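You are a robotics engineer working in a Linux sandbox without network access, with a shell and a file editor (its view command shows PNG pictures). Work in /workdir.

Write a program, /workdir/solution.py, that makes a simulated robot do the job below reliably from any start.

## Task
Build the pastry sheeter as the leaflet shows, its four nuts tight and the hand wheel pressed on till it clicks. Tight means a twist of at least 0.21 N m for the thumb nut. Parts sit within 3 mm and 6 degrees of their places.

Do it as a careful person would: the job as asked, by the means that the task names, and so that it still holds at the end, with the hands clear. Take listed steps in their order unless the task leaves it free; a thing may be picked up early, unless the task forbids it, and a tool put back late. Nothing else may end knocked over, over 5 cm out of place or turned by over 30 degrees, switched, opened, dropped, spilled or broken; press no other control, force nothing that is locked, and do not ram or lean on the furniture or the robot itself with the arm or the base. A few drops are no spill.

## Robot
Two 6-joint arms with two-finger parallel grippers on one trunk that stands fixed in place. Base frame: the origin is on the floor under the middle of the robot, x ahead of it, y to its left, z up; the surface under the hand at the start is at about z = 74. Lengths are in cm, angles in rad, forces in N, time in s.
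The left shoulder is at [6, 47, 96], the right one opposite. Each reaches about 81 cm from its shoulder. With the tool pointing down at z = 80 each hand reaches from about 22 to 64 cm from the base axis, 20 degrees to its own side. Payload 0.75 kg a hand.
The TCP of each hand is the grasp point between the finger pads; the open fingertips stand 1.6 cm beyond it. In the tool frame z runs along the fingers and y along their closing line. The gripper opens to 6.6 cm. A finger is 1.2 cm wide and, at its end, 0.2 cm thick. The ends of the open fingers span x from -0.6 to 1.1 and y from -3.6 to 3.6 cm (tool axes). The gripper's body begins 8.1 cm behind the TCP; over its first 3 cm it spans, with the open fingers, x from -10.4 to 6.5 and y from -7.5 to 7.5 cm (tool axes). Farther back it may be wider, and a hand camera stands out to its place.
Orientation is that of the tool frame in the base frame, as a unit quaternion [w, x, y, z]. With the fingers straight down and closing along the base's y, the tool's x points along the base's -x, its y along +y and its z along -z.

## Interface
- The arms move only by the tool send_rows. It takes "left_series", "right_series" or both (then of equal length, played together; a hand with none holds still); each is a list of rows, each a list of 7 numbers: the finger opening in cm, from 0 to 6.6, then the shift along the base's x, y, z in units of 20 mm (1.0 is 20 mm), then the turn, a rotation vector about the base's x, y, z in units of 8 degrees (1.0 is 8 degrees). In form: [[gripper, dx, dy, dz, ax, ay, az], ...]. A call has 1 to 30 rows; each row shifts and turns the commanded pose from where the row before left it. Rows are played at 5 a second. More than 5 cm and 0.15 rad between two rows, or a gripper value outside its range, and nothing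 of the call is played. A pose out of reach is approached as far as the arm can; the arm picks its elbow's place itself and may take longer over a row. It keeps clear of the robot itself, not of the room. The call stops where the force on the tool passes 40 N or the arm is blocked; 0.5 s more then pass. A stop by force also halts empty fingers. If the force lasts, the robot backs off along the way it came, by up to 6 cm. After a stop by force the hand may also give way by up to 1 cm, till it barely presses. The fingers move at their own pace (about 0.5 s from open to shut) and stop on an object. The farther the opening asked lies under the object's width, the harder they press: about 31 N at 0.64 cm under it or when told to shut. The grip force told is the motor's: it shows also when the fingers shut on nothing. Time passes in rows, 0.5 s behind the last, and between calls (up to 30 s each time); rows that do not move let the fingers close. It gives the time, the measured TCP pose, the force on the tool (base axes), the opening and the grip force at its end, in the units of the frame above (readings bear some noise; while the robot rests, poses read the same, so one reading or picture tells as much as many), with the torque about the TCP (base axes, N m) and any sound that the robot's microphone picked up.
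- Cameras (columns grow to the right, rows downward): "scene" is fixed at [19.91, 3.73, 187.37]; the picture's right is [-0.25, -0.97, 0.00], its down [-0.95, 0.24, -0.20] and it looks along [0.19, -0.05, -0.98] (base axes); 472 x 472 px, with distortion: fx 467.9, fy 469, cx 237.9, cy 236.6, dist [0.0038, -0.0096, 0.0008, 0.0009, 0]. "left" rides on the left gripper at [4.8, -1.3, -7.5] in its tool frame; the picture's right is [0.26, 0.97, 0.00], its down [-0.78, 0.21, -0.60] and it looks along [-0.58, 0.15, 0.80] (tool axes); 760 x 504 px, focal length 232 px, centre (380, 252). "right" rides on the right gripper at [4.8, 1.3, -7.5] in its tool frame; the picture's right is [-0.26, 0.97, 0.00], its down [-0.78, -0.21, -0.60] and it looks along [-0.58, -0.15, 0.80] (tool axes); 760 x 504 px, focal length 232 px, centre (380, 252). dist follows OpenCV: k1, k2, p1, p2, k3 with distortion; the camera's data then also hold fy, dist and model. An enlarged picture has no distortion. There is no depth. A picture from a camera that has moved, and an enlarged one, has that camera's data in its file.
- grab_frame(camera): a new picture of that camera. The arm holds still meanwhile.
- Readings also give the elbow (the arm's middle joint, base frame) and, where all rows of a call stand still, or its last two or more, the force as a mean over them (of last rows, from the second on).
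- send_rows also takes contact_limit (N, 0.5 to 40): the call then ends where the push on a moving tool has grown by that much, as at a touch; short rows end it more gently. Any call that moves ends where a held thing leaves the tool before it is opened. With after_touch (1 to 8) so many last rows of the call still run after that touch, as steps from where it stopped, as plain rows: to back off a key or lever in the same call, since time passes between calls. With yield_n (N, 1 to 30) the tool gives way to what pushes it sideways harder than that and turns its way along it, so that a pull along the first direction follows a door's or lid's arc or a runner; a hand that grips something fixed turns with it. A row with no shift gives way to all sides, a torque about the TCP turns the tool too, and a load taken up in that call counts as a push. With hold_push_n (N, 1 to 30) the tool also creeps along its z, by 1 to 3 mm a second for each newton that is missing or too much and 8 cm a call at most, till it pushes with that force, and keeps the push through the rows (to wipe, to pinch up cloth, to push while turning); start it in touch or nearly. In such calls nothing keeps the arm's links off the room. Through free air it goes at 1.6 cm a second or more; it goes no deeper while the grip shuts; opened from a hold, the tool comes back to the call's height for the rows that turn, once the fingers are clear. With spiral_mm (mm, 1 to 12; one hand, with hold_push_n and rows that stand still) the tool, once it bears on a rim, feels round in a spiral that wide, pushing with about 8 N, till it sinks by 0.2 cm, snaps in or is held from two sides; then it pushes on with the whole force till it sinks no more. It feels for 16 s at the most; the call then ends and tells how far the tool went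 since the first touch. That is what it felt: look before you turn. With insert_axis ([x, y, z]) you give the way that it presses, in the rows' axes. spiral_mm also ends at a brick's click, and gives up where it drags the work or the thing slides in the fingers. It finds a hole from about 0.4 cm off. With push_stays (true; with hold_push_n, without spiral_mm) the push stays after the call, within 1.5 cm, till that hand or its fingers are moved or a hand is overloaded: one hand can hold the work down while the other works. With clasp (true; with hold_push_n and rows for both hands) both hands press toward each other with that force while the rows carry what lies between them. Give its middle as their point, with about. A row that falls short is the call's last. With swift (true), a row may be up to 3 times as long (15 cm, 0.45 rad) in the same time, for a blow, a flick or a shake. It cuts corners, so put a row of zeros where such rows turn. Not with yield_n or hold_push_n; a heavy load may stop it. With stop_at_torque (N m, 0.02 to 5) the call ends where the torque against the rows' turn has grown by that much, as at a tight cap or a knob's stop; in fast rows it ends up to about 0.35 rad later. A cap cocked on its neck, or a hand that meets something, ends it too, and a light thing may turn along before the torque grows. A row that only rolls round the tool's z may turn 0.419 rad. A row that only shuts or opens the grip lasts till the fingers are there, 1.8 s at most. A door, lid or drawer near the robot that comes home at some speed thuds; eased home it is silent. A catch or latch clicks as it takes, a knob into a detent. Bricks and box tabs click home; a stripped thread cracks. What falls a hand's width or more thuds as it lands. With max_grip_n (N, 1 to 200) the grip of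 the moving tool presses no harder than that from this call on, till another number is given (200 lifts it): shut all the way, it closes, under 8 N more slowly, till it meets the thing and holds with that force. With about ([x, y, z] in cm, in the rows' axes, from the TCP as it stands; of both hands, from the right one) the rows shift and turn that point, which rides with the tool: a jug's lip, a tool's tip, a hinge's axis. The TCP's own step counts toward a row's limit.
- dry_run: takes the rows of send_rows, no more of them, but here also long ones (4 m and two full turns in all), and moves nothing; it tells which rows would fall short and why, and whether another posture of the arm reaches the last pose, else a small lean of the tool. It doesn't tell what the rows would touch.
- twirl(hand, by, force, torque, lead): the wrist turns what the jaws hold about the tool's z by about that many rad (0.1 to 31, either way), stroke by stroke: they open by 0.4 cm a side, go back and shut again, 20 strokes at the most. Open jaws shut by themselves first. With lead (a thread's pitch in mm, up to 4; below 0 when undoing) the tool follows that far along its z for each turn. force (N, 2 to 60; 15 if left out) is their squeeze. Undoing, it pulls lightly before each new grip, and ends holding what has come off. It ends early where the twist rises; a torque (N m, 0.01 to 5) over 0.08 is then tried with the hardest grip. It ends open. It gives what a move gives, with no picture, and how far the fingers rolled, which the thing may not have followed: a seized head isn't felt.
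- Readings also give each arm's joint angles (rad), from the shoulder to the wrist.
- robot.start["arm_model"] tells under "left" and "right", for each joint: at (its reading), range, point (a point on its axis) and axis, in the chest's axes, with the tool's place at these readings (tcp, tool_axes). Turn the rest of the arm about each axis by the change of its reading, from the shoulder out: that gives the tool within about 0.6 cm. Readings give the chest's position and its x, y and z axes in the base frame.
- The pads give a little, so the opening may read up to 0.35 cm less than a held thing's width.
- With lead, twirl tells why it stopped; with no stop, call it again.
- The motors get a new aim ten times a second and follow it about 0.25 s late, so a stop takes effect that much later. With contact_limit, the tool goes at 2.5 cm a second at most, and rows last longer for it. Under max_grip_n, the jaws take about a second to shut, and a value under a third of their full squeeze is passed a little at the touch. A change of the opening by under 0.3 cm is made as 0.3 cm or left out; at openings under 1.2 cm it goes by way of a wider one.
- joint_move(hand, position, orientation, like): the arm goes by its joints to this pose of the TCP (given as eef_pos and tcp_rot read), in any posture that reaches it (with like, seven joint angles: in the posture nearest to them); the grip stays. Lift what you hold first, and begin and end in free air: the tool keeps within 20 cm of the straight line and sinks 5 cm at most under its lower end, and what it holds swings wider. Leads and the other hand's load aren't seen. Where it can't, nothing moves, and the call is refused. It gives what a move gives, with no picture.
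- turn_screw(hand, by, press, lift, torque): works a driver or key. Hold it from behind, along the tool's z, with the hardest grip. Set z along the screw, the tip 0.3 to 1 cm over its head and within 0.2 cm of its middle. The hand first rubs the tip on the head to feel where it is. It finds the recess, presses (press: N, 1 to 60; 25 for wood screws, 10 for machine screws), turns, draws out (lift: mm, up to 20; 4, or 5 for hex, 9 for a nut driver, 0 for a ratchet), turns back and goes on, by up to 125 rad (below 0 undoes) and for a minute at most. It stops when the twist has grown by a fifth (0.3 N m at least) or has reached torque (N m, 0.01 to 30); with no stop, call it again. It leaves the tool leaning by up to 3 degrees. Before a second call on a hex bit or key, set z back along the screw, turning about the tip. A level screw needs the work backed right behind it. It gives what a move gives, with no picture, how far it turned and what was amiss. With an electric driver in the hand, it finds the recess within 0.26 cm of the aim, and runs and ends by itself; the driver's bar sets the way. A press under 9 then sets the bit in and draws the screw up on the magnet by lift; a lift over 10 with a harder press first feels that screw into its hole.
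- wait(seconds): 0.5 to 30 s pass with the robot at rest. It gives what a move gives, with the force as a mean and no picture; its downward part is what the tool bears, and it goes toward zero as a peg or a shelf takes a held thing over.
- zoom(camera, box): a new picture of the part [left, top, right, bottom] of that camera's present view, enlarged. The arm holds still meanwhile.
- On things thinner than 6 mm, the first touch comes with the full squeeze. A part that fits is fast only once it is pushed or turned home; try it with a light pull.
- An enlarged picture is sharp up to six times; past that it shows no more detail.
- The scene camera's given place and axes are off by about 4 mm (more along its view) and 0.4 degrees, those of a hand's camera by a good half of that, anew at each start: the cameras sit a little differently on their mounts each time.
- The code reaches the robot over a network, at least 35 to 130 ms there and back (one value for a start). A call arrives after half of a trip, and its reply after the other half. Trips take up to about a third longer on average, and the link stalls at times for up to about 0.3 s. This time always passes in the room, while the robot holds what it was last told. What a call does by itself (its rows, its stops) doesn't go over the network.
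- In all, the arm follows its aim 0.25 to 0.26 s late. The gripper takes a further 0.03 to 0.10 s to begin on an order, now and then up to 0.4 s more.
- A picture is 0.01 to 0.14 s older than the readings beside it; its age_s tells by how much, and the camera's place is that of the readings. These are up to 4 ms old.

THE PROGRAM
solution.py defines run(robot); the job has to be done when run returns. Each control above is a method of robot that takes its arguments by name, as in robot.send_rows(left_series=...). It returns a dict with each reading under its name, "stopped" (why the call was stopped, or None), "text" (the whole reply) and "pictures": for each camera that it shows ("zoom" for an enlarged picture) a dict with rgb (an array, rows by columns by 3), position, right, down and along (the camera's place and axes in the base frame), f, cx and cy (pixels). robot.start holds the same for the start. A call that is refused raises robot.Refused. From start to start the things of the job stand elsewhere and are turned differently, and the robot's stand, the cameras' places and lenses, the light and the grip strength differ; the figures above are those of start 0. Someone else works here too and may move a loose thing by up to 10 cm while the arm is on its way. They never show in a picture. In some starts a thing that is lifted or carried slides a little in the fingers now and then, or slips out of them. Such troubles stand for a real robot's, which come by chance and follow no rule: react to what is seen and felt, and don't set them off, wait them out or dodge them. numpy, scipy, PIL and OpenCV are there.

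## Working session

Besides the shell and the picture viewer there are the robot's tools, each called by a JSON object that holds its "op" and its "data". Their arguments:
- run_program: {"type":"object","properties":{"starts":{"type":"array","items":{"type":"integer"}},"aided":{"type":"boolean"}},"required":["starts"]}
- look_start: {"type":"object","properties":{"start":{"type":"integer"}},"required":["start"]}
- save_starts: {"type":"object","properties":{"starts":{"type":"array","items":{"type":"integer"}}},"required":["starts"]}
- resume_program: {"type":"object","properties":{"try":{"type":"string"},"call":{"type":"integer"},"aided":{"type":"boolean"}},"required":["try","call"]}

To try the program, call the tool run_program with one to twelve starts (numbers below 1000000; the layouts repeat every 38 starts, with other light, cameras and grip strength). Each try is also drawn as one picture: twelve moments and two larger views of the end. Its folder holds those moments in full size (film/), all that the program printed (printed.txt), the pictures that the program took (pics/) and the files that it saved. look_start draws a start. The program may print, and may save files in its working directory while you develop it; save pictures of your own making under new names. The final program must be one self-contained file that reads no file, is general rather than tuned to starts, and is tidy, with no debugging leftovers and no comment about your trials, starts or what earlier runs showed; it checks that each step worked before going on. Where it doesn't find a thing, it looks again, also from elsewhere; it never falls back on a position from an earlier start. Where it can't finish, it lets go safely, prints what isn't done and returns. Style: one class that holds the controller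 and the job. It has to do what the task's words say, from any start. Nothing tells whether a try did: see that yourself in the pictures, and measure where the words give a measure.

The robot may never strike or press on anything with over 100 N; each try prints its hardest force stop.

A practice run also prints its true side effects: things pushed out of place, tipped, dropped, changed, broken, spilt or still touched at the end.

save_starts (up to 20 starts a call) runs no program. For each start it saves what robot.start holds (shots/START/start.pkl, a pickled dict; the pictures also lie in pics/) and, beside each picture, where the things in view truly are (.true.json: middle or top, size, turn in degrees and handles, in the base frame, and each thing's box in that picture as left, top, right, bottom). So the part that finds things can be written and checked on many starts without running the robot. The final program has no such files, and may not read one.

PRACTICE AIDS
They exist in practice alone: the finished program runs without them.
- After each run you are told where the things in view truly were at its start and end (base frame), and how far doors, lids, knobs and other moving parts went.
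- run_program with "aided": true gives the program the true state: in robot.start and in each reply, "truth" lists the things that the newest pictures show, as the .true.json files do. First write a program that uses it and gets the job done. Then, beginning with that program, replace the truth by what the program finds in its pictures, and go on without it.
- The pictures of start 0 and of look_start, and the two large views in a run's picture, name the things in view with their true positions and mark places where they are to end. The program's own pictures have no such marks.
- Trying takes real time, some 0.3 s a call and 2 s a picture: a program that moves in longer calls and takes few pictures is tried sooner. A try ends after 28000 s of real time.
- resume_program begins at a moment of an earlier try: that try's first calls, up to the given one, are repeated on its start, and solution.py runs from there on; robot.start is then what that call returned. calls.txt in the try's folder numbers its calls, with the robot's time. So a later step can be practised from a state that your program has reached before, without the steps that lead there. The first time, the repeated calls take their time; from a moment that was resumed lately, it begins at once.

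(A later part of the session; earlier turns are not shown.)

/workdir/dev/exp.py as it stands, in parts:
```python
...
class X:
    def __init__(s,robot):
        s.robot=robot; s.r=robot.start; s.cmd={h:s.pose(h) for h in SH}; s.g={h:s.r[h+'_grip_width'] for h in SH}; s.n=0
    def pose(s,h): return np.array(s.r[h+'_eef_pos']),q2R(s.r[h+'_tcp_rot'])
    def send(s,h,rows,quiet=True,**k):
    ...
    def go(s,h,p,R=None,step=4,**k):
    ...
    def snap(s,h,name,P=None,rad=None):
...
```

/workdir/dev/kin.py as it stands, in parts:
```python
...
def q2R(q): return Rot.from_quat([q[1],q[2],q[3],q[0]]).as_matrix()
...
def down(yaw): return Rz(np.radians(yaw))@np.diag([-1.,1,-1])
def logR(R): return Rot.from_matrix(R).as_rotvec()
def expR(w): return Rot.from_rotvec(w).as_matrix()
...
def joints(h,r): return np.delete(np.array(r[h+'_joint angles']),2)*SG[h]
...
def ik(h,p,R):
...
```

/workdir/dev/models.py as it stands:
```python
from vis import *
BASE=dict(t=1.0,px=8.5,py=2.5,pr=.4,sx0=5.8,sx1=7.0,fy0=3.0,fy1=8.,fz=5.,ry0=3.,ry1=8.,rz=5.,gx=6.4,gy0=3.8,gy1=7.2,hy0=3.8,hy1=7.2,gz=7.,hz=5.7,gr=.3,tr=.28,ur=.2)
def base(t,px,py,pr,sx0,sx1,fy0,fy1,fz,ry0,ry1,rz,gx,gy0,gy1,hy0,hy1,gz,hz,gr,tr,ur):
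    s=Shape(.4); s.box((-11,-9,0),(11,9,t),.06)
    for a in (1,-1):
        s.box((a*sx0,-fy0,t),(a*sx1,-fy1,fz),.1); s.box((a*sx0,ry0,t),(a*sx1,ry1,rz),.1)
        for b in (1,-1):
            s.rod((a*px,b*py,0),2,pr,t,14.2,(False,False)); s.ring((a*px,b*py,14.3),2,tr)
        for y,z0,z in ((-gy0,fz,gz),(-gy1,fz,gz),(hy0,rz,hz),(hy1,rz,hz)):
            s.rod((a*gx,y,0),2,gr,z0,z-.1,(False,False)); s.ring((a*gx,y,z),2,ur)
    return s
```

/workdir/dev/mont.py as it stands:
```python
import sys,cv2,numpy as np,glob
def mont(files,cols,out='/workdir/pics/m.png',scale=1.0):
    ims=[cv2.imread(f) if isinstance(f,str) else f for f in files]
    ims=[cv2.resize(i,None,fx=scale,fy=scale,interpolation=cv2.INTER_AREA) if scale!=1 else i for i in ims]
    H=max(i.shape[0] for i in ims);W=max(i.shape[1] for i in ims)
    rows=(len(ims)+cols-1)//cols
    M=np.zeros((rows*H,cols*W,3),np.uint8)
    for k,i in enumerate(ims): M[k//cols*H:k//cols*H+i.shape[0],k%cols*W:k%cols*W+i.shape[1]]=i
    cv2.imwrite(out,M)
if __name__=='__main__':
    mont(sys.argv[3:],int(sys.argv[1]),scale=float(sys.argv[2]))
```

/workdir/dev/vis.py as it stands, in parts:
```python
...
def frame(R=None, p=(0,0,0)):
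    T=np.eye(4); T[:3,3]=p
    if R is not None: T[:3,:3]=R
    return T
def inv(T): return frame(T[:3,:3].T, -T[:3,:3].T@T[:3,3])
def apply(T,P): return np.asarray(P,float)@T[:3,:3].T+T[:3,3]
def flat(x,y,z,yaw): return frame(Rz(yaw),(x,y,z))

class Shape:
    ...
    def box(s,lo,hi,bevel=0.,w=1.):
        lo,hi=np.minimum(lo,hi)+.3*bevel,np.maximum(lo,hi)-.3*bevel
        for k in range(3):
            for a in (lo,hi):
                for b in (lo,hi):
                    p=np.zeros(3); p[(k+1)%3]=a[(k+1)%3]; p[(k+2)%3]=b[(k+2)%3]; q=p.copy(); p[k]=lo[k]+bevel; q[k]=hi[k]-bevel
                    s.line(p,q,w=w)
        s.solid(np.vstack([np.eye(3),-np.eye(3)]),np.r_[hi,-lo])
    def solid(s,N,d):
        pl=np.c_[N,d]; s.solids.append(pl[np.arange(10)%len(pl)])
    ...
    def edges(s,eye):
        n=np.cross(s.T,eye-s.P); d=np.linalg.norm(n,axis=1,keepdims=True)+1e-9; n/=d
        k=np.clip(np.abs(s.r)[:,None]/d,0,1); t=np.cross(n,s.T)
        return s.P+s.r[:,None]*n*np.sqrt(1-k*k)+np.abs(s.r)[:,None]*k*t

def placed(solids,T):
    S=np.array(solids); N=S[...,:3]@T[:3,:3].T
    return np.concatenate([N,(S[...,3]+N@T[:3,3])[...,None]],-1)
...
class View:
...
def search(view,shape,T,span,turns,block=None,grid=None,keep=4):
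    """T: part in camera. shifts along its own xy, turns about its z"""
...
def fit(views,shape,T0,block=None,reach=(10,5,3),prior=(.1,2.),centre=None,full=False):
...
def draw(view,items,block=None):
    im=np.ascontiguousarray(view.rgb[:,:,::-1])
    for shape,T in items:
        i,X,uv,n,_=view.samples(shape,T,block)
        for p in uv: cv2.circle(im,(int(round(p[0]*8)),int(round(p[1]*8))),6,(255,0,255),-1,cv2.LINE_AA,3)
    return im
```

View /workdir/pics/m.png

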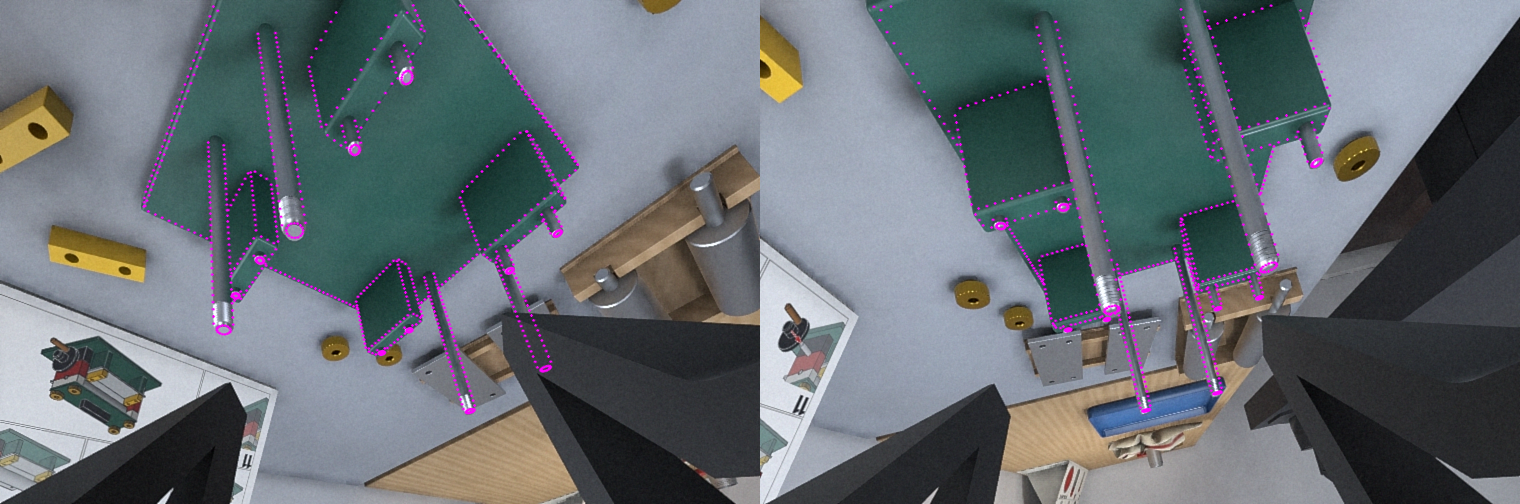

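```bash
cd /workdir; cat > dev/calib.py <<'E'
from vis import *
def refine(make,par,free,groups,Ts,reach=(8,5,4,3,3,3),blocks=None):
    par=dict(par); Ts=list(Ts)
    for L in reach:
        sh=make(**par); ds=[make(**{**par,n:par[n]+1e-5}) for n in free]
        A=np.eye(len(free))*4; b=np.zeros(len(free)); sc=[]
        for k,g in enumerate(groups):
            Ts[k],s,o=fit(g,sh,Ts[k],None if blocks is None else blocks[k],reach=(L,L),full=True); sc.append(s)
            eye=inv(Ts[k])[:3,3]; P0=sh.edges(eye)
            Jp=np.stack([(((d.edges(eye)-P0)[o['idx']]@Ts[k][:3,:3].T)*o['a']).sum(1)/1e-5 for d in ds],1)
            W=o['W']; J=o['J']; Hxx=o['H']; Hpx=Jp.T@(J*W[:,None])
            A+=Jp.T@(Jp*W[:,None])-Hpx@np.linalg.solve(Hxx,Hpx.T); b+=Jp.T@(W*o['y'])-Hpx@np.linalg.solve(Hxx,J.T@(W*o['y']))
        dx=np.linalg.solve(A,b)
        for n,d in zip(free,dx): par[n]+=1.3*d
    print('score',np.round(sc,2)); print(', '.join('%s=%.3f'%(n,par[n]) for n in free)); print('sd',np.sqrt(np.diag(np.linalg.inv(A))).round(3))
    return par,Ts
E
cat > solution.py <<'E'
import sys; sys.path.insert(0,'/workdir/dev')
from exp import *
def run(robot):
    x=X(robot)
    T={}
    for t in robot.start['truth']: T.setdefault(t['name'],[]).append(t)
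    pickle.dump(robot.start['truth'],open('truth.pkl','wb'))
    B=np.array(T['sheeter base'][0]['centre']); B[2]=79
    rng=np.random.default_rng(1)
    x.go('left',[20,45,105],down(0))
    for h,sg in (('right',1),('left',-1)):
        k=0
        for it in range(4000):
            yaw=sg*rng.uniform(-50,130); lean=rng.uniform(0,35) if k%2 else 0; az=rng.uniform(0,6.28)
            R=expR(np.radians(lean)*np.array([np.cos(az),np.sin(az),0]))@down(yaw)
            p=np.r_[B[:2]+rng.uniform(-14,14,2),rng.uniform(92,100)]
            q=ik(h,p,R)
            if q is None or q[2]<.6 or abs(q[5])>2.4 or abs(q[3])>1.3 or q[4]<.4 or q[4]>2.05: continue
            d=R.T@(B-p)-[4.8,0,-7.5]; d/=np.linalg.norm(d)
            if d@[-.25,0,.968]<.94: continue
            x.go(h,p,R); x.send(h,[[6.6,0,0,0,0,0,0]]*2); x.snap(h,'%s%02d'%(h,k),B,16); k+=1
            if k>=(22 if h=='right' else 12): break
        print(h,k)
        x.go(h,[20,-45*sg,105],down(0))
E
```

```text
(no output)
```

{"op": "run_program", "data": {"starts": [2,8,13,19], "aided": true}}

```text
start 2: the program ran to its end; ended at 129 s after 139 calls; force stops 2, the hardest at 40 N; side effects: none; picture: runs/007_start2/film.png
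truly, at the start (base frame, cm): sheeter base middle [42.0, -7.5, 81.1], turned -90.0 degrees; black bearing block middle [56.8, -33.7, 76.1], turned 87.0 degrees; black bearing block middle [30.3, -28.5, 76.1], turned 90.0 degrees; red bearing block middle [28.8, -32.4, 76.2], turned -97.0 degrees; red bearing block middle [30.4, -36.8, 76.2], turned -96.0 degrees; white bearing block middle [28.8, -43.4, 75.2], turned -98.0 degrees; white bearing block middle [29.2, -48.4, 75.2], turned -86.0 degrees; long-axle roller middle [27.3, 16.2, 77.0], turned -172.0 degrees; short-axle roller middle [34.7, 18.8, 77.0], turned -172.0 degrees; steel dough bed middle [47.0, 20.7, 75.4], turned -85.0 degrees; yellow dough guide middle [56.9, 6.8, 74.9], turned 149.0 degrees; steel dough bed middle [56.0, 21.4, 75.4], turned -85.0 degrees; yellow dough guide middle [58.5, -10.1, 74.9], turned 21.0 degrees; bridge plate middle [41.6, -36.5, 75.5], turned -90.0 degrees; thumb nut middle [43.0, 8.7, 74.7], turned 109.0 degrees; thumb nut middle [24.4, -6.4, 74.7], turned -180.0 degrees
truly, at the end (base frame, cm): sheeter base middle [42.0, -7.5, 81.1], turned -90.0 degrees; black bearing block middle [56.8, -33.7, 76.1], turned 87.0 degrees; black bearing block middle [30.3, -28.5, 76.1], turned 90.0 degrees; red bearing block middle [28.8, -32.4, 76.2], turned -97.0 degrees; red bearing block middle [30.4, -36.8, 76.2], turned -96.0 degrees; white bearing block middle [28.8, -43.4, 75.2], turned -98.0 degrees; white bearing block middle [29.2, -48.4, 75.2], turned -86.0 degrees; long-axle roller middle [27.3, 16.2, 77.0], turned -172.0 degrees; short-axle roller middle [34.7, 18.8, 77.0], turned -172.0 degrees; steel dough bed middle [47.0, 20.7, 75.4], turned -85.0 degrees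; yellow dough guide middle [56.9, 6.8, 74.9], turned 149.0 degrees; steel dough bed middle [56.0, 21.4, 75.4], turned -85.0 degrees; yellow dough guide middle [58.5, -10.1, 74.9], turned 21.0 degrees; bridge plate middle [41.6, -36.5, 75.5], turned -90.0 degrees; thumb nut middle [43.0, 8.7, 74.7], turned 109.0 degrees; thumb nut middle [24.4, -6.4, 74.7], turned -180.0 degrees
right 22
STOPPED stopped in row 19 (left hand): the force on the tool passed its limit at 40 N (the readings are from after the stop); the commanded pose is now the measured one
STOPPED stopped in row 6 (left hand): the force on the tool passed its limit at 40 N (the readings are from after the stop); the commanded pose is now the measured one
left 12

start 8: the program crashed; ended at 0 s after 1 calls; force stops 0; side effects: none; picture: runs/007_start8/film.png
truly, at the start (base frame, cm): sheeter base middle [40.9, -2.5, 81.1], turned -90.0 degrees; black bearing block middle [56.0, -4.9, 76.1], turned 37.0 degrees; black bearing block middle [27.7, -23.0, 76.1], turned -87.0 degrees; red bearing block middle [27.4, -27.7, 76.2], turned -87.0 degrees; red bearing block middle [28.5, -18.1, 76.2], turned 102.0 degrees; white bearing block middle [28.1, -37.3, 75.2], turned -76.0 degrees; white bearing block middle [28.1, -43.1, 75.2], turned -81.0 degrees; long-axle roller middle [27.3, 22.6, 77.0], turned -171.0 degrees; short-axle roller middle [34.5, 25.3, 77.0], turned -171.0 degrees; steel dough bed middle [46.9, 25.8, 75.4], turned -79.0 degrees; yellow dough guide middle [51.7, -20.6, 74.9], turned 175.0 degrees; steel dough bed middle [55.7, 27.6, 75.4], turned -79.0 degrees; yellow dough guide middle [57.1, -22.7, 74.9], turned -153.0 degrees; bridge plate middle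 [40.2, -31.5, 75.5], turned -81.0 degrees; thumb nut middle [45.9, 14.0, 74.7], turned -51.0 degrees; thumb nut middle [23.6, -4.0, 74.7], turned 30.0 degrees
truly, at the end (base frame, cm): sheeter base middle [40.9, -2.5, 81.1], turned -90.0 degrees; black bearing block middle [56.0, -4.9, 76.1], turned 37.0 degrees; black bearing block middle [27.7, -23.0, 76.1], turned -87.0 degrees; red bearing block middle [27.4, -27.7, 76.2], turned -87.0 degrees; red bearing block middle [28.5, -18.1, 76.2], turned 102.0 degrees; white bearing block middle [28.1, -37.3, 75.2], turned -76.0 degrees; white bearing block middle [28.1, -43.1, 75.2], turned -81.0 degrees; long-axle roller middle [27.3, 22.6, 77.0], turned -171.0 degrees; short-axle roller middle [34.5, 25.3, 77.0], turned -171.0 degrees; steel dough bed middle [46.9, 25.8, 75.4], turned -79.0 degrees; yellow dough guide middle [51.7, -20.6, 74.9], turned 175.0 degrees; steel dough bed middle [55.7, 27.6, 75.4], turned -79.0 degrees; yellow dough guide middle [57.1, -22.7, 74.9], turned -153.0 degrees; bridge plate middle [40.2, -31.5, 75.5], turned -81.0 degrees; thumb nut middle [45.9, 14.0, 74.7], turned -51.0 degrees; thumb nut middle [23.6, -4.0, 74.7], turned 30.0 degrees
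Traceback (most recent call last):
  File "solution.py", line 10, in run
    x.go('left',[20,45,105],down(0))
    ~~~~^^^^^^^^^^^^^^^^^^^^^^^^^^^^
  File "/workdir/dev/exp.py", line 22, in go
    m=min(n,30); r=s.send(h,[[s.g[h],*(d/n/2),*(np.degrees(w)/n/8)]]*m,**k); d=d*(n-m)/n; w=w*(n-m)/n; n-=m
                   ~~~~~~^^^^^^^^^^^^^^^^^^^^^^^^^^^^^^^^^^^^^^^^^^^^^^^^^^
  File "/workdir/dev/exp.py", line 8, in send
    r=s.robot.send_rows(**{h+'_series':[[float(x) for x in w] for w in rows]},**k); s.r=r
Refused: 6.61 is not a number from 0 to 6.6

start 13: the program crashed; ended at 0 s after 1 calls; force stops 0; side effects: none; picture: runs/007_start13/film.png
truly, at the start (base frame, cm): sheeter base middle [42.6, -8.3, 81.1], turned -87.0 degrees; black bearing block middle [25.5, -20.9, 76.1], turned -25.0 degrees; black bearing block middle [38.9, -25.7, 76.1], turned -92.0 degrees; red bearing block middle [28.7, -31.8, 76.2], turned -81.0 degrees; red bearing block middle [28.1, -36.2, 76.2], turned -92.0 degrees; white bearing block middle [27.4, -41.9, 75.2], turned -103.0 degrees; white bearing block middle [28.6, -48.7, 75.2], turned -92.0 degrees; long-axle roller middle [26.5, 19.3, 77.0], turned -170.0 degrees; short-axle roller middle [33.7, 22.1, 77.0], turned -170.0 degrees; steel dough bed middle [44.4, 18.3, 75.4], turned -78.0 degrees; yellow dough guide middle [47.3, -24.6, 74.9], turned -172.0 degrees; steel dough bed middle [53.2, 20.2, 75.4], turned -78.0 degrees; yellow dough guide middle [54.3, -24.2, 74.9], turned -175.0 degrees; bridge plate middle [39.3, -39.6, 75.5], turned -94.0 degrees; thumb nut middle [24.9, -7.4, 74.7], turned 93.0 degrees; thumb nut middle [57.6, -7.8, 74.7], turned 148.0 degrees
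truly, at the end (base frame, cm): sheeter base middle [42.6, -8.3, 81.1], turned -87.0 degrees; black bearing block middle [25.5, -20.9, 76.1], turned -25.0 degrees; black bearing block middle [38.9, -25.7, 76.1], turned -92.0 degrees; red bearing block middle [28.7, -31.8, 76.2], turned -81.0 degrees; red bearing block middle [28.1, -36.2, 76.2], turned -92.0 degrees; white bearing block middle [27.4, -41.9, 75.2], turned -103.0 degrees; white bearing block middle [28.6, -48.7, 75.2], turned -92.0 degrees; long-axle roller middle [26.5, 19.3, 77.0], turned -170.0 degrees; short-axle roller middle [33.7, 22.1, 77.0], turned -170.0 degrees; steel dough bed middle [44.4, 18.3, 75.4], turned -78.0 degrees; yellow dough guide middle [47.3, -24.6, 74.9], turned -172.0 degrees; steel dough bed middle [53.2, 20.2, 75.4], turned -78.0 degrees; yellow dough guide middle [54.3, -24.2, 74.9], turned -175.0 degrees; bridge plate middle [39.3, -39.6, 75.5], turned -94.0 degrees; thumb nut middle [24.9, -7.4, 74.7], turned 93.0 degrees; thumb nut middle [57.6, -7.8, 74.7], turned 148.0 degrees
Traceback (most recent call last):
  File "solution.py", line 10, in run
    x.go('left',[20,45,105],down(0))
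    ~~~~^^^^^^^^^^^^^^^^^^^^^^^^^^^^
  File "/workdir/dev/exp.py", line 22, in go
    m=min(n,30); r=s.send(h,[[s.g[h],*(d/n/2),*(np.degrees(w)/n/8)]]*m,**k); d=d*(n-m)/n; w=w*(n-m)/n; n-=m
                   ~~~~~~^^^^^^^^^^^^^^^^^^^^^^^^^^^^^^^^^^^^^^^^^^^^^^^^^^
  File "/workdir/dev/exp.py", line 8, in send
    r=s.robot.send_rows(**{h+'_series':[[float(x) for x in w] for w in rows]},**k); s.r=r
Refused: 6.61 is not a number from 0 to 6.6

start 19: the program ran to its end; ended at 111 s after 139 calls; force stops 0; side effects: none; picture: runs/007_start19/film.png
truly, at the start (base frame, cm): sheeter base middle [42.0, -2.5, 81.1], turned -90.0 degrees; black bearing block middle [26.8, -15.0, 76.1], turned -61.0 degrees; black bearing block middle [28.0, -40.4, 76.1], turned -9.0 degrees; red bearing block middle [27.9, -23.6, 76.2], turned -54.0 degrees; red bearing block middle [27.5, -31.0, 76.2], turned -109.0 degrees; white bearing block middle [56.5, -18.9, 75.2], turned -176.0 degrees; white bearing block middle [36.7, -40.8, 75.2], turned -23.0 degrees; long-axle roller middle [28.0, 26.9, 77.0], turned 178.0 degrees; short-axle roller middle [35.6, 28.1, 77.0], turned 178.0 degrees; steel dough bed middle [44.5, 23.5, 75.4], turned -78.0 degrees; yellow dough guide middle [46.5, -39.1, 74.9], turned -61.0 degrees; steel dough bed middle [53.4, 25.3, 75.4], turned -78.0 degrees; yellow dough guide middle [50.0, -23.5, 74.9], turned 179.0 degrees; bridge plate middle [39.3, -25.0, 75.5], turned 90.0 degrees; thumb nut middle [42.2, 12.2, 74.7], turned 115.0 degrees; thumb nut middle [26.7, 11.3, 74.7], turned -45.0 degrees
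truly, at the end (base frame, cm): sheeter base middle [42.0, -2.5, 81.1], turned -90.0 degrees; black bearing block middle [26.8, -15.0, 76.1], turned -61.0 degrees; black bearing block middle [28.0, -40.4, 76.1], turned -9.0 degrees; red bearing block middle [27.9, -23.6, 76.2], turned -54.0 degrees; red bearing block middle [27.5, -31.0, 76.2], turned -109.0 degrees; white bearing block middle [56.5, -18.9, 75.2], turned -176.0 degrees; white bearing block middle [36.7, -40.8, 75.2], turned -23.0 degrees; long-axle roller middle [28.0, 26.9, 77.0], turned 178.0 degrees; short-axle roller middle [35.6, 28.1, 77.0], turned 178.0 degrees; steel dough bed middle [44.5, 23.5, 75.4], turned -78.0 degrees; yellow dough guide middle [46.5, -39.1, 74.9], turned -61.0 degrees; steel dough bed middle [53.4, 25.3, 75.4], turned -78.0 degrees; yellow dough guide middle [50.0, -23.5, 74.9], turned 179.0 degrees; bridge plate middle [39.3, -25.0, 75.5], turned 90.0 degrees; thumb nut middle [42.2, 12.2, 74.7], turned 115.0 degrees; thumb nut middle [26.7, 11.3, 74.7], turned -45.0 degrees
right 22
left 12
```

```bash
cd /workdir; sed -i "s/s.g={h:s.r\[h+'_grip_width'\] for h in SH}/s.g={h:min(6.6,s.r[h+'_grip_width']) for h in SH}/" dev/exp.py
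cat >> dev/models.py <<'E'
BASE.update(t=1.3,px=8.96,py=2.87,gx=6.11,gy0=4,gy1=7.05,gz=8.81,hy0=4.1,hy1=7.2,hz=7.4,fy0=3,fy1=8,ry0=3.1,ry1=8.2,sx0=5.4,sx1=6.8,fz=6.7,rz=6.7)
MOUNT={'left':np.array([4.81,-1.30,-7.37]),'right':np.array([4.80,1.155,-7.58])}
def fingers(width):
    out=[]
    for sg in (1,-1):
        s=Shape(1)
        N=np.array([[0,-sg,0],[0,0,1],[0,0,-1],[0,sg,.62],[1,0,.17],[-1,0,.17]],float); P=np.array([[0,sg*(width/2-.1),0],[0,0,1.8],[0,0,-6],[0,sg*(width/2+.5),1.6],[1.2,0,1.6],[-.8,0,1.6]])
        N/=np.linalg.norm(N,axis=1,keepdims=True); s.solid(N,(N*P).sum(1)); out+=s.solids
    return out
E
cat > dev/fitall.py <<'E'
import sys; sys.path.insert(0,'dev')
from models import *
from calib import refine
from mont import mont
import pickle,time,glob
G=[];Ts=[];Bl=[];meta=[]
sh=base(**BASE)
for run in ('007_start2','007_start19'):
    tr=[t for t in pickle.load(open(f'runs/{run}/truth.pkl','rb')) if t['name']=='sheeter base'][0]
    Tw=flat(*tr['centre'][:2],74,np.radians(tr['yaw']))
    for f in sorted(glob.glob(f'runs/{run}/[lr]*.pkl')):
        h=f.split('/')[-1][:-6]; D=pickle.load(open(f,'rb')); v=View(D['pics'][1]); r=D['r']
        Tt=frame(q2R(r[h+'_tcp_rot']),r[h+'_eef_pos']); bl=placed(fingers(6.6),inv(v.T)@Tt)
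        c=search(v,sh,inv(v.T)@Tw,3.5,np.radians(np.arange(-8,9,2)),bl)
        T,sc,_=max((fit([v],sh,T,bl,reach=(24,16,10,5,3)) for _,T in c),key=lambda x:x[1])
        E=Tw@inv(T)@inv(v.T)
        print(run,f[-11:-4],'%.2f'%sc,joints(h,r),np.degrees(logR(E[:3,:3])),apply(E,Tt[:3,3])-Tt[:3,3])
        if sc>.4: G.append([v]); Ts.append(T); Bl.append(bl); meta.append((run,h,r,Tw))
par,Ts=refine(base,BASE,list(BASE),G,Ts,blocks=Bl)
pickle.dump((par,[(m,T,g[0].T) for m,T,g in zip(meta,Ts,G)]),open('dev/fits.pkl','wb'))
mont([draw(G[k][0],[(base(**par),Ts[k])],Bl[k]) for k in (3,20,35,50)],2)
E
python3 dev/fitall.py
```

```text
007_start2 /left00 0.63 [-1.01  0.79  0.6  -0.02  1.77  0.63] [ 0.63  0.25 -1.5 ] [0.08 0.7  0.29]
007_start2 /left01 0.60 [-1.23  0.77  0.66  0.37  1.58 -1.84] [ 1.47  0.29 -0.71] [-0.09  0.6   0.36]
007_start2 /left02 0.65 [-0.96  0.82  0.68 -0.03  1.65  0.45] [ 0.54  0.4  -1.42] [0.13 0.67 0.18]
007_start2 /left03 0.65 [-1.01  0.73  0.95 -0.07  1.33  0.11] [ 0.8   0.13 -1.59] [0.12 0.62 0.14]
007_start2 /left04 0.65 [-1.09  0.69  0.81 -0.02  1.68 -0.49] [ 0.86  0.37 -1.52] [0.04 0.75 0.38]
007_start2 /left05 0.63 [-1.    0.66  1.03 -0.08  1.29 -1.07] [ 0.93  0.17 -1.64] [-0.04  0.63  0.18]
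007_start2 /left06 0.64 [-1.05  0.76  0.66 -0.02  1.72 -0.19] [ 0.87  0.39 -1.51] [0.05 0.71 0.36]
007_start2 /left07 0.58 [-1.    0.68  0.85 -0.19  1.43 -1.4 ] [ 0.96  0.1  -1.72] [-0.08  0.61  0.24]
007_start2 /left08 0.61 [-0.93  0.92  0.53 -0.02  1.77  1.19] [ 0.49  0.59 -1.42] [0.15 0.64 0.31]
007_start2 /left09 0.63 [-0.93  0.89  0.61 -0.12  1.67  0.65] [ 0.45  0.45 -1.56] [0.16 0.65 0.22]
007_start2 /left10 0.63 [-1.01  0.83  0.67  0.    1.68  0.53] [ 0.74  0.32 -1.4 ] [0.12 0.66 0.27]
007_start2 /left11 0.64 [-1.02  0.86  0.64  0.09  1.65  0.59] [ 0.9   0.33 -1.27] [0.1  0.63 0.3 ]
007_start2 right00 0.55 [ 0.88  0.66  1.05 -0.    1.44  0.43] [ 0.39  0.24 -3.22] [-0.53  0.23  0.59]
007_start2 right01 0.56 [ 0.62  0.55  1.39  0.6   1.1  -0.67] [-0.13  1.71 -2.67] [-0.29 -0.38  0.49]
007_start2 right02 0.51 [ 0.69  0.55  1.02  0.01  1.58 -0.45] [ 0.56  0.08 -3.08] [-0.44 -0.32  0.5 ]
007_start2 right03 0.53 [ 0.81  0.09  1.73 -0.04  1.25 -0.77] [ 0.87  0.   -3.06] [-0.47 -0.5   0.27]
007_start2 right04 0.51 [ 0.75  0.5   1.34  0.01  1.32 -1.08] [ 0.21 -0.16 -3.19] [-0.32 -0.47  0.51]
007_start2 right05 0.55 [ 0.87  0.07  1.89 -0.17  0.81 -0.2 ] [ 1.39  0.74 -2.96] [-0.72 -0.37  0.37]
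007_start2 right06 0.52 [ 0.67  0.61  0.93  0.02  1.62 -1.05] [ 0.11  0.01 -3.1 ] [-0.2  -0.47  0.68]
007_start2 right07 0.56 [0.41 0.71 1.01 0.5  1.46 0.56] [-0.06  1.51 -2.79] [0.07 0.01 0.68]
007_start2 right08 0.52 [ 0.69  0.5   1.12  0.01  1.57 -0.98] [ 0.11 -0.09 -3.16] [-0.31 -0.47  0.67]
007_start2 right09 0.53 [ 0.71  0.34  1.38 -0.09  1.32 -0.87] [ 0.71  0.1  -3.19] [-0.4  -0.48  0.57]
007_start2 right10 0.58 [ 0.83  0.47  1.25 -0.    1.43  0.57] [ 0.41  0.15 -3.16] [-0.55  0.23  0.61]
007_start2 right11 0.55 [ 0.81  0.09  1.71 -0.1   1.22 -0.18] [ 0.99  0.25 -3.08] [-0.62 -0.29  0.45]
007_start2 right12 0.54 [0.86 0.82 0.75 0.   1.57 0.03] [ 0.31  0.51 -3.16] [-0.43  0.11  0.6 ]
007_start2 right13 0.63 [ 0.86  0.36  1.52 -0.06  1.3   0.61] [ 0.54  0.07 -3.21] [-0.56  0.17  0.51]
007_start2 right14 0.56 [ 0.86  0.56  0.99 -0.01  1.59  1.47] [ 0.83  0.15 -3.03] [-0.16  0.45  0.67]
007_start2 right15 0.54 [ 0.73  0.47  1.2   0.22  1.52 -0.77] [-0.11  0.22 -3.  ] [-0.38 -0.45  0.58]
007_start2 right16 0.55 [ 1.06  0.51  1.15 -0.01  1.49  1.57] [ 0.77  0.3  -3.09] [-0.34  0.55  0.64]
007_start2 right17 0.54 [ 0.5   0.79  0.86  0.43  1.8  -1.11] [-1.07  0.67 -2.74] [-0.04 -0.58  0.59]
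007_start2 right18 0.54 [0.85 0.7  0.93 0.   1.51 0.17] [ 0.37  0.38 -3.21] [-0.5   0.15  0.62]
007_start2 right19 0.52 [ 0.73  0.46  1.42  0.06  1.15 -0.86] [ 0.6   0.37 -3.24] [-0.39 -0.46  0.42]
007_start2 right20 0.53 [0.78 0.79 0.81 0.   1.54 0.13] [ 0.36  0.19 -3.13] [-0.45  0.16  0.54]
007_start2 right21 0.62 [ 0.95  0.32  1.53 -0.15  1.27 -0.16] [ 0.82  0.02 -3.04] [-0.66 -0.23  0.48]
007_start19 /left00 0.52 [-1.09  0.8   0.58 -0.02  1.77 -0.15] [-0.35  0.16 -0.19] [-0.31  0.37  0.67]
007_start19 /left01 0.51 [-0.83  0.83  0.63 -0.11  1.5  -0.18] [-0.3  -0.15 -0.14] [-0.26  0.37  0.56]
007_start19 /left02 0.53 [-0.94  0.68  0.96 -0.01  1.52 -0.81] [-0.69 -0.24 -0.34] [-0.26  0.3   0.42]
007_start19 /left03 0.55 [-1.08  0.36  1.43 -0.01  1.   -0.24] [-0.32  0.02 -0.2 ] [-0.38  0.44  0.45]
007_start19 /left04 0.54 [-0.87  0.48  1.11 -0.02  1.55 -0.25] [-0.46 -0.09  0.04] [-0.28  0.4   0.43]
007_start19 /left05 0.56 [-0.96  0.36  1.5   0.17  1.03  0.12] [-0.3   0.04 -0.19] [-0.21  0.53  0.33]
007_start19 /left06 0.54 [-0.92  0.66  1.03 -0.01  1.45 -0.79] [-0.53 -0.58 -0.28] [-0.35  0.24  0.43]
007_start19 /left07 0.54 [-0.87  0.48  1.4  -0.17  0.97 -0.94] [-0.39 -0.5  -0.31] [-0.34  0.22  0.4 ]
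007_start19 /left08 0.54 [-0.87  0.69  0.82 -0.03  1.65  0.85] [-0.35  0.01 -0.11] [-0.05  0.55  0.57]
007_start19 /left09 0.53 [-0.86  0.58  1.24 -0.2   1.05  0.73] [-0.28  0.1  -0.19] [-0.1   0.51  0.37]
007_start19 /left10 0.55 [-0.89  0.72  0.79 -0.02  1.64  0.05] [-0.36 -0.21 -0.14] [-0.28  0.43  0.51]
007_start19 /left11 0.52 [-0.86  0.58  1.04 -0.16  1.44 -0.79] [-0.3  -0.58 -0.18] [-0.4   0.24  0.6 ]
007_start19 right00 0.61 [0.94 0.86 0.66 0.01 1.62 0.49] [ 3.76  2.82 -1.38] [-0.45  0.27  0.14]
007_start19 right01 0.58 [ 0.69  0.66  1.19  0.57  1.13 -0.56] [ 4.16  1.96 -3.52] [0.4  0.03 0.98]
007_start19 right02 0.57 [ 0.76  0.73  0.69  0.02  1.73 -0.37] [ 4.57  2.17 -0.97] [-0.43 -0.06  0.16]
007_start19 right03 0.57 [ 0.89  0.22  1.55 -0.04  1.31 -0.7 ] [ 4.2   2.44 -2.3 ] [-0.86 -0.06 -0.03]
007_start19 right04 0.57 [ 0.82  0.64  1.08  0.02  1.44 -1.02] [ 4.29  2.5  -2.25] [-0.47 -0.11  0.08]
007_start19 right05 0.60 [ 0.94  0.19  1.71 -0.19  0.87 -0.13] [ 3.77  2.58 -2.72] [-0.55 -0.23 -0.06]
007_start19 right06 0.61 [ 0.96  0.8   0.74  0.01  1.61 -0.16] [ 3.76  2.87 -1.43] [-0.59  0.16  0.18]
007_start19 right07 0.68 [ 1.09  0.58  1.22 -0.49  1.24  0.25] [ 3.13  3.26 -1.85] [-0.6  -0.35 -0.69]
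007_start19 right08 0.61 [ 0.93  0.55  1.22 -0.01  1.41  1.45] [ 3.47  2.72 -2.36] [-0.4   0.3   0.11]
007_start19 right09 0.52 [ 0.95  0.63  1.1  -0.36  1.38 -1.18] [ 3.84  3.05 -1.93] [-0.57 -0.47 -0.53]
007_start19 right10 0.62 [ 0.94  0.78  0.82  0.01  1.55 -0.22] [ 3.86  2.85 -1.72] [-0.56  0.12  0.14]
007_start19 right11 0.65 [0.97 0.57 1.13 0.02 1.46 0.63] [ 3.42  2.98 -2.06] [-0.58  0.32  0.2 ]
007_start19 right12 0.62 [0.86 0.8  0.65 0.01 1.7  0.01] [ 4.01  2.67 -1.11] [-0.43  0.12  0.21]
007_start19 right13 0.60 [ 1.1   0.31  1.54 -0.15  1.11 -1.01] [ 3.32  3.48 -2.39] [-0.71 -0.29 -0.12]
007_start19 right14 0.63 [1.02 0.58 1.09 0.01 1.48 0.27] [ 3.5   2.96 -1.88] [-0.74  0.22  0.14]
007_start19 right15 0.55 [ 0.5   0.68  0.83  0.31  1.56 -0.57] [ 5.33  1.36 -1.59] [ 0.   -0.    0.35]
007_start19 right16 0.56 [ 0.7   0.7   0.85  0.02  1.61 -0.98] [ 4.69  2.12 -1.38] [-0.33 -0.19  0.15]
007_start19 right17 0.56 [ 0.89  0.11  1.86 -0.04  0.86 -0.24] [ 3.9   2.32 -3.16] [-0.55 -0.17  0.06]
007_start19 right18 0.62 [1.02 0.7  0.77 0.   1.67 0.76] [ 3.22  2.95 -1.07] [-0.62  0.4   0.16]
007_start19 right19 0.57 [ 0.8   0.56  1.1   0.23  1.47 -0.69] [ 4.48  2.28 -2.03] [-0.44  0.06  0.51]
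007_start19 right20 0.61 [ 1.03  0.74  0.76  0.02  1.64 -0.02] [ 3.47  2.94 -1.17] [-0.75  0.19  0.14]
007_start19 right21 0.61 [ 1.09  0.47  1.44 -0.25  0.99  0.67] [ 3.08  2.75 -2.7 ] [-0.54 -0.07 -0.21]
score [0.69 0.67 0.7  0.67 0.68 0.64 0.67 0.65 0.67 0.7  0.69 0.71 0.64 0.62 0.61 0.62 0.6  0.61 0.61 0.63 0.61 0.6  0.63 0.64 0.64 0.64 0.63 0.61 0.6  0.57 0.64 0.61 0.62 0.64 0.56 0.57 0.6  0.58 0.59
 0.63 0.59 0.6  0.61 0.58 0.58 0.57 0.69 0.64 0.64 0.66 0.64 0.64 0.67 0.69 0.66 0.62 0.66 0.67 0.68 0.63 0.65 0.63 0.64 0.63 0.66 0.65 0.66 0.67]
t=1.372, px=8.854, py=2.817, pr=0.393, sx0=5.334, sx1=6.720, fy0=3.048, fy1=8.009, fz=6.929, ry0=3.057, ry1=7.986, rz=6.957, gx=6.037, gy0=4.007, gy1=7.019, hy0=4.052, hy1=7.076, gz=8.741, hz=7.302, gr=0.290, tr=0.292, ur=0.222
sd [0.01 0.   0.   0.   0.   0.   0.   0.   0.01 0.   0.01 0.01 0.   0.   0.   0.   0.01 0.01 0.01 0.   0.   0.  ]
```

View /workdir/pics/m.png

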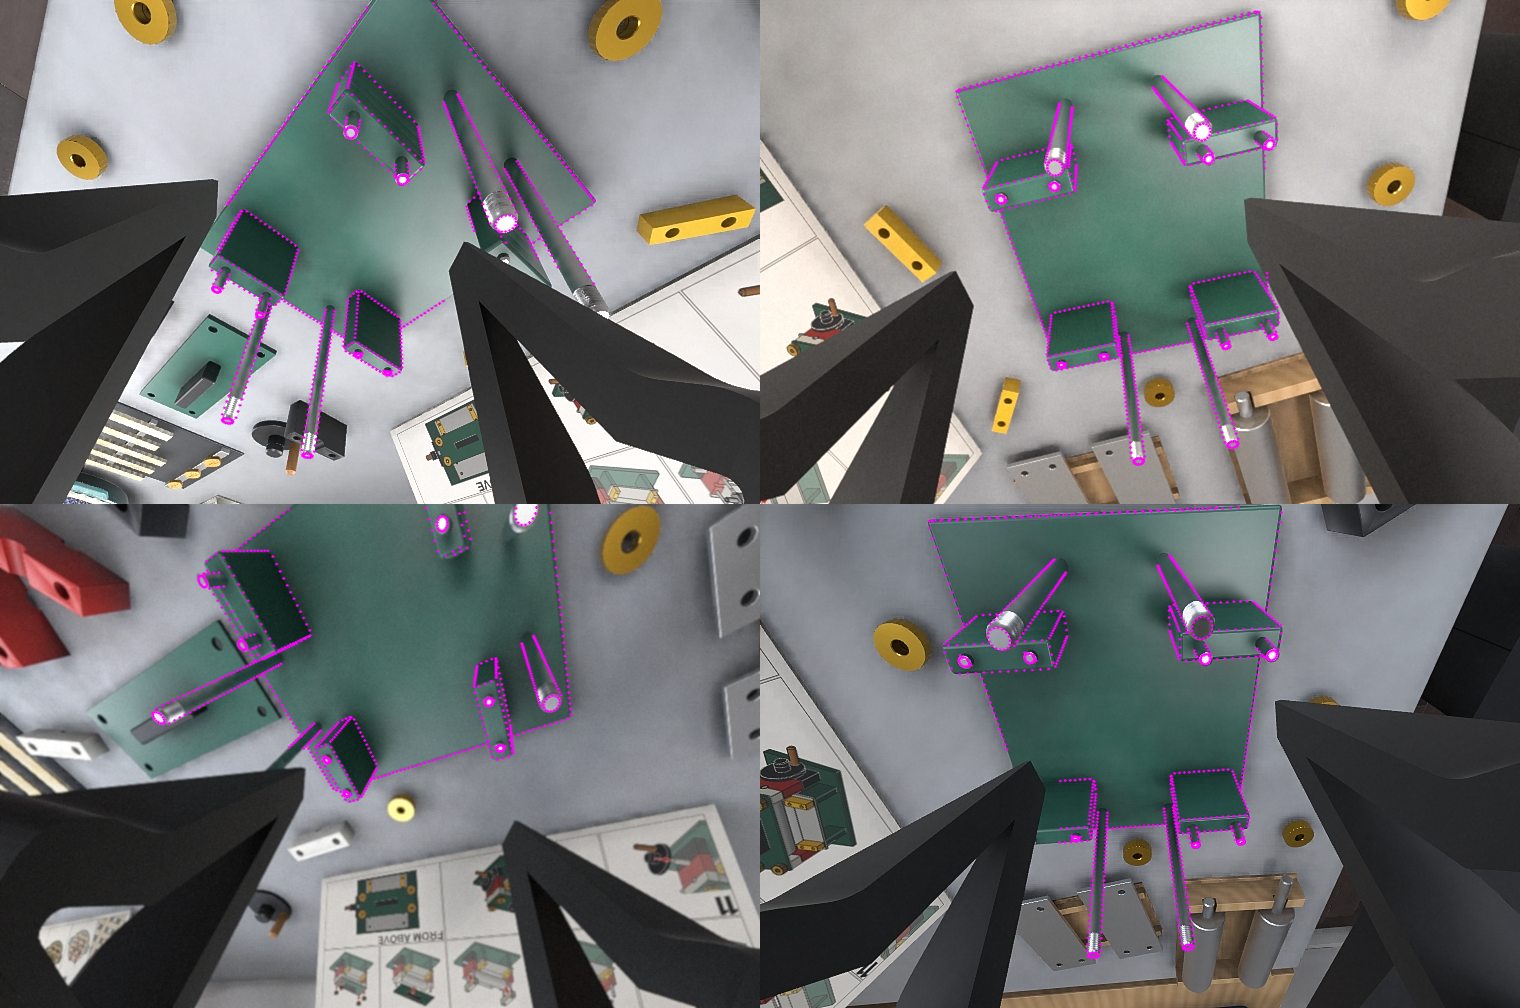

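```bash
cd /workdir; python3 - <<'E'
import re
s=open('dev/models.py').read()
s=s.replace("gr,tr,ur):\n    s=Shape(.4); s.box((-11,-9,0),(11,9,t),.06)","gr,tr,ur,lx,ly,z0,top):\n    s=Shape(.4); s.box((-lx,-ly,z0),(lx,ly,t),.06)").replace("t,14.2,","t,top-.1,").replace("b*py,14.3)","b*py,top)")
s+="\nBASE.update(t=1.372, px=8.8, py=2.8, pr=0.393, sx0=5.3, sx1=6.7, fy0=3.0, fy1=8.0, fz=6.9, ry0=3.0, ry1=8, rz=6.9, gx=6., gy0=4., gy1=7., hy0=4., hy1=7., gz=8.7, hz=7.3, gr=0.290, tr=0.292, ur=0.222,lx=10.95,ly=8.95,z0=0,top=14.25)\n"
open('dev/models.py','w').write(s)
s=open('dev/fitall.py').read()
s=s.replace("list(BASE),G","[n for n in BASE if n not in('px','top')],G").replace("        print(run,f[-11","        0 and print(run,f[-11")
open('dev/fitall.py','w').write(s)
E
python3 dev/fitall.py | tail -2
cat > dev/armfit.py <<'E'
import sys; sys.path.insert(0,'dev')
from models import *
import pickle
from scipy.optimize import least_squares
np.set_printoptions(precision=2)
par,F=pickle.load(open('dev/fits.pkl','rb'))
def camnom(h):
    s=1 if h=='left' else -1
    U,_,V=np.linalg.svd(np.c_[[.2565*s,.9665,0],[-.776,.2055*s,-.5962],[-.5765,.153*s,.8027]]); return frame(U@V,MOUNT[h])
for run in ('007_start2','007_start19'):
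  for h in SH:
    D=[]
    for (rn,hh,r,Tw),T,Tc in F:
        if rn==run and hh==h:
            Tt=Tc@inv(camnom(h)); q=ik(h,r[h+'_eef_pos'],Tt[:3,:3]); D.append((q,Tw@inv(T)))
    for mode in (0,1,2):
        def res(x):
            o=[]
            for q,Tc in D:
                dq=x[:6].copy()
                if mode>0:
                    p,R=fk(h,q); rad=np.array([np.cos(q[0]),np.sin(q[0]),0]); 
                    r1=30.58*np.sin(q[1]+.196); r2=30*np.sin(q[1]+q[2]); r3=20*R[:,2]@rad
                    dq[1]+=x[18]*(r1+.6*r2+.2*r3)/50; dq[2]+=x[19]*(r2+.4*r3)/30; dq[4]+=x[20]*np.sin(q[4]+q[1]+q[2])
                p,R=fk(h,q+dq)
                if mode>1:
                    p=p+Rz(q[0])@(Ry(q[1])@[0,0,x[21]]+Ry(q[1]+q[2])@[0,0,x[22]])
                E=inv(Tc)@frame(expR(x[12:15]),x[15:18])@frame(R,p)@camnom(h)@frame(expR(x[6:9]),x[9:12])
                Et=camnom(h)@E@inv(camnom(h))
                o.append(np.r_[Et[:3,3]*10,np.degrees(logR(E[:3,:3]))*3])
            return np.r_[np.ravel(o),x*np.r_[[10]*6,[100]*3,[2]*3,[300,300,50],[3]*3,[10]*3,[1]*2]]
        s=least_squares(res,np.zeros(23)); e=s.fun[:-23].reshape(-1,6)
        print(run,h,mode,'rms mm',e[:,:3].std(0),'deg',e[:,3:].std(0)/3,'dq',np.degrees(s.x[:6]),'cam',np.degrees(s.x[6:9]),s.x[9:12],'w',np.degrees(s.x[12:15]),s.x[15:18],'sag',np.degrees(s.x[18:21]),s.x[21:])
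E
python3 dev/armfit.py; grep -n -i stop runs/007_start2/calls.txt | head
```

```text
t=1.305, py=2.801, pr=0.391, sx0=5.310, sx1=6.677, fy0=3.030, fy1=7.963, fz=6.912, ry0=3.044, ry1=7.945, rz=6.942, gx=6.004, gy0=3.989, gy1=6.984, hy0=4.026, hy1=7.033, gz=8.688, hz=7.289, gr=0.289, tr=0.290, ur=0.236, lx=10.999, ly=8.994, z0=1.008
sd [0.01 0.   0.   0.   0.   0.   0.   0.01 0.   0.01 0.01 0.   0.   0.   0.   0.01 0.01 0.01 0.   0.   0.   0.   0.   0.02]
007_start2 left 0 rms mm [0.14 0.21 0.27] deg [0.04 0.05 0.04] dq [ 0.27 -0.08 -0.19  0.    1.39  1.46] cam [-0.    0.02  0.02] [0.08 0.05 0.06] w [-0.07  0.09 -0.23] [ 0.03  0.01 -0.05] sag [0. 0. 0.] [0. 0.]
007_start2 left 1 rms mm [0.14 0.23 0.24] deg [0.03 0.05 0.04] dq [0.25 0.43 0.06 0.02 1.41 1.47] cam [0.   0.   0.01] [0.08 0.05 0.06] w [-0.07  0.1  -0.2 ] [ 0.02  0.01 -0.03] sag [-0.5  -0.35  0.24] [0. 0.]
007_start2 left 2 rms mm [0.14 0.24 0.21] deg [0.03 0.05 0.03] dq [0.25 0.   0.65 0.01 1.4  1.48] cam [0.   0.01 0.01] [0.08 0.05 0.06] w [-0.07  0.09 -0.2 ] [ 0.02  0.02 -0.02] sag [-0.16 -0.81  0.35] [-0.09  0.11]
007_start2 right 0 rms mm [0.25 0.27 0.21] deg [0.08 0.07 0.05] dq [ 0.05 -0.15  0.09  0.31 -0.23  3.09] cam [ 0.19 -0.03 -0.02] [ 0.26 -0.06 -0.45] w [ 0.07  0.05 -0.07] [-0.02  0.08 -0.04] sag [0. 0. 0.] [0. 0.]
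007_start2 right 1 rms mm [0.24 0.28 0.22] deg [0.08 0.07 0.05] dq [ 0.02 -0.27  0.04  0.31 -0.24  3.08] cam [ 0.19 -0.03 -0.02] [ 0.25 -0.06 -0.46] w [ 0.07  0.05 -0.05] [-0.02  0.09 -0.07] sag [ 0.09  0.12 -0.13] [0. 0.]
007_start2 right 2 rms mm [0.2  0.26 0.23] deg [0.08 0.06 0.05] dq [ 0.13 -0.37 -0.18  0.3  -0.21  3.07] cam [ 0.19 -0.02 -0.02] [ 0.25 -0.09 -0.4 ] w [ 0.08  0.05 -0.17] [-0.02  0.05 -0.03] sag [ 0.19  0.35 -0.14] [0.04 0.12]
007_start19 left 0 rms mm [0.24 0.12 0.29] deg [0.05 0.05 0.06] dq [-0.05 -0.19  0.04 -0.07  0.11  0.12] cam [ 0.   -0.19 -0.15] [ 0.05 -0.08 -0.2 ] w [-0.07  0.08 -0.  ] [0.   0.01 0.  ] sag [0. 0. 0.] [0. 0.]
007_start19 left 1 rms mm [0.22 0.13 0.27] deg [0.04 0.05 0.06] dq [-0.07  0.    0.37 -0.07  0.12  0.13] cam [-0.   -0.19 -0.15] [ 0.05 -0.09 -0.18] w [-0.07  0.08  0.03] [-0.    0.02  0.03] sag [-0.16 -0.43  0.3 ] [0. 0.]
007_start19 left 2 rms mm [0.21 0.14 0.27] deg [0.04 0.05 0.06] dq [-0.04 -0.14  0.49 -0.07  0.1   0.13] cam [ 0.   -0.19 -0.15] [ 0.05 -0.08 -0.19] w [-0.06  0.08 -0.01] [0.   0.01 0.04] sag [-0.04 -0.48  0.32] [-0.06  0.  ]
007_start19 right 0 rms mm [0.2  0.26 0.26] deg [0.05 0.07 0.05] dq [-1.27 -0.14  0.38  4.7  -1.33 -0.06] cam [-0.22  0.02 -0.02] [ 0.22 -0.28  0.25] w [ 0.08 -0.08 -0.23] [ 0.   -0.19  0.15] sag [0. 0. 0.] [0. 0.]
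007_start19 right 1 rms mm [0.19 0.25 0.25] deg [0.06 0.07 0.05] dq [-1.3  -0.35  1.06  4.7  -1.3  -0.07] cam [-0.22  0.02 -0.01] [ 0.22 -0.27  0.24] w [ 0.07 -0.08 -0.2 ] [ 0.   -0.17  0.1 ] sag [ 0.15 -0.62  0.03] [0. 0.]
007_start19 right 2 rms mm [0.19 0.25 0.24] deg [0.06 0.07 0.05] dq [-1.3  -0.05  0.71  4.71 -1.29 -0.06] cam [-0.22  0.02 -0.02] [ 0.22 -0.27  0.24] w [ 0.08 -0.08 -0.2 ] [ 0.01 -0.17  0.07] sag [-0.11 -0.35 -0.13] [ 0.07 -0.06]
```

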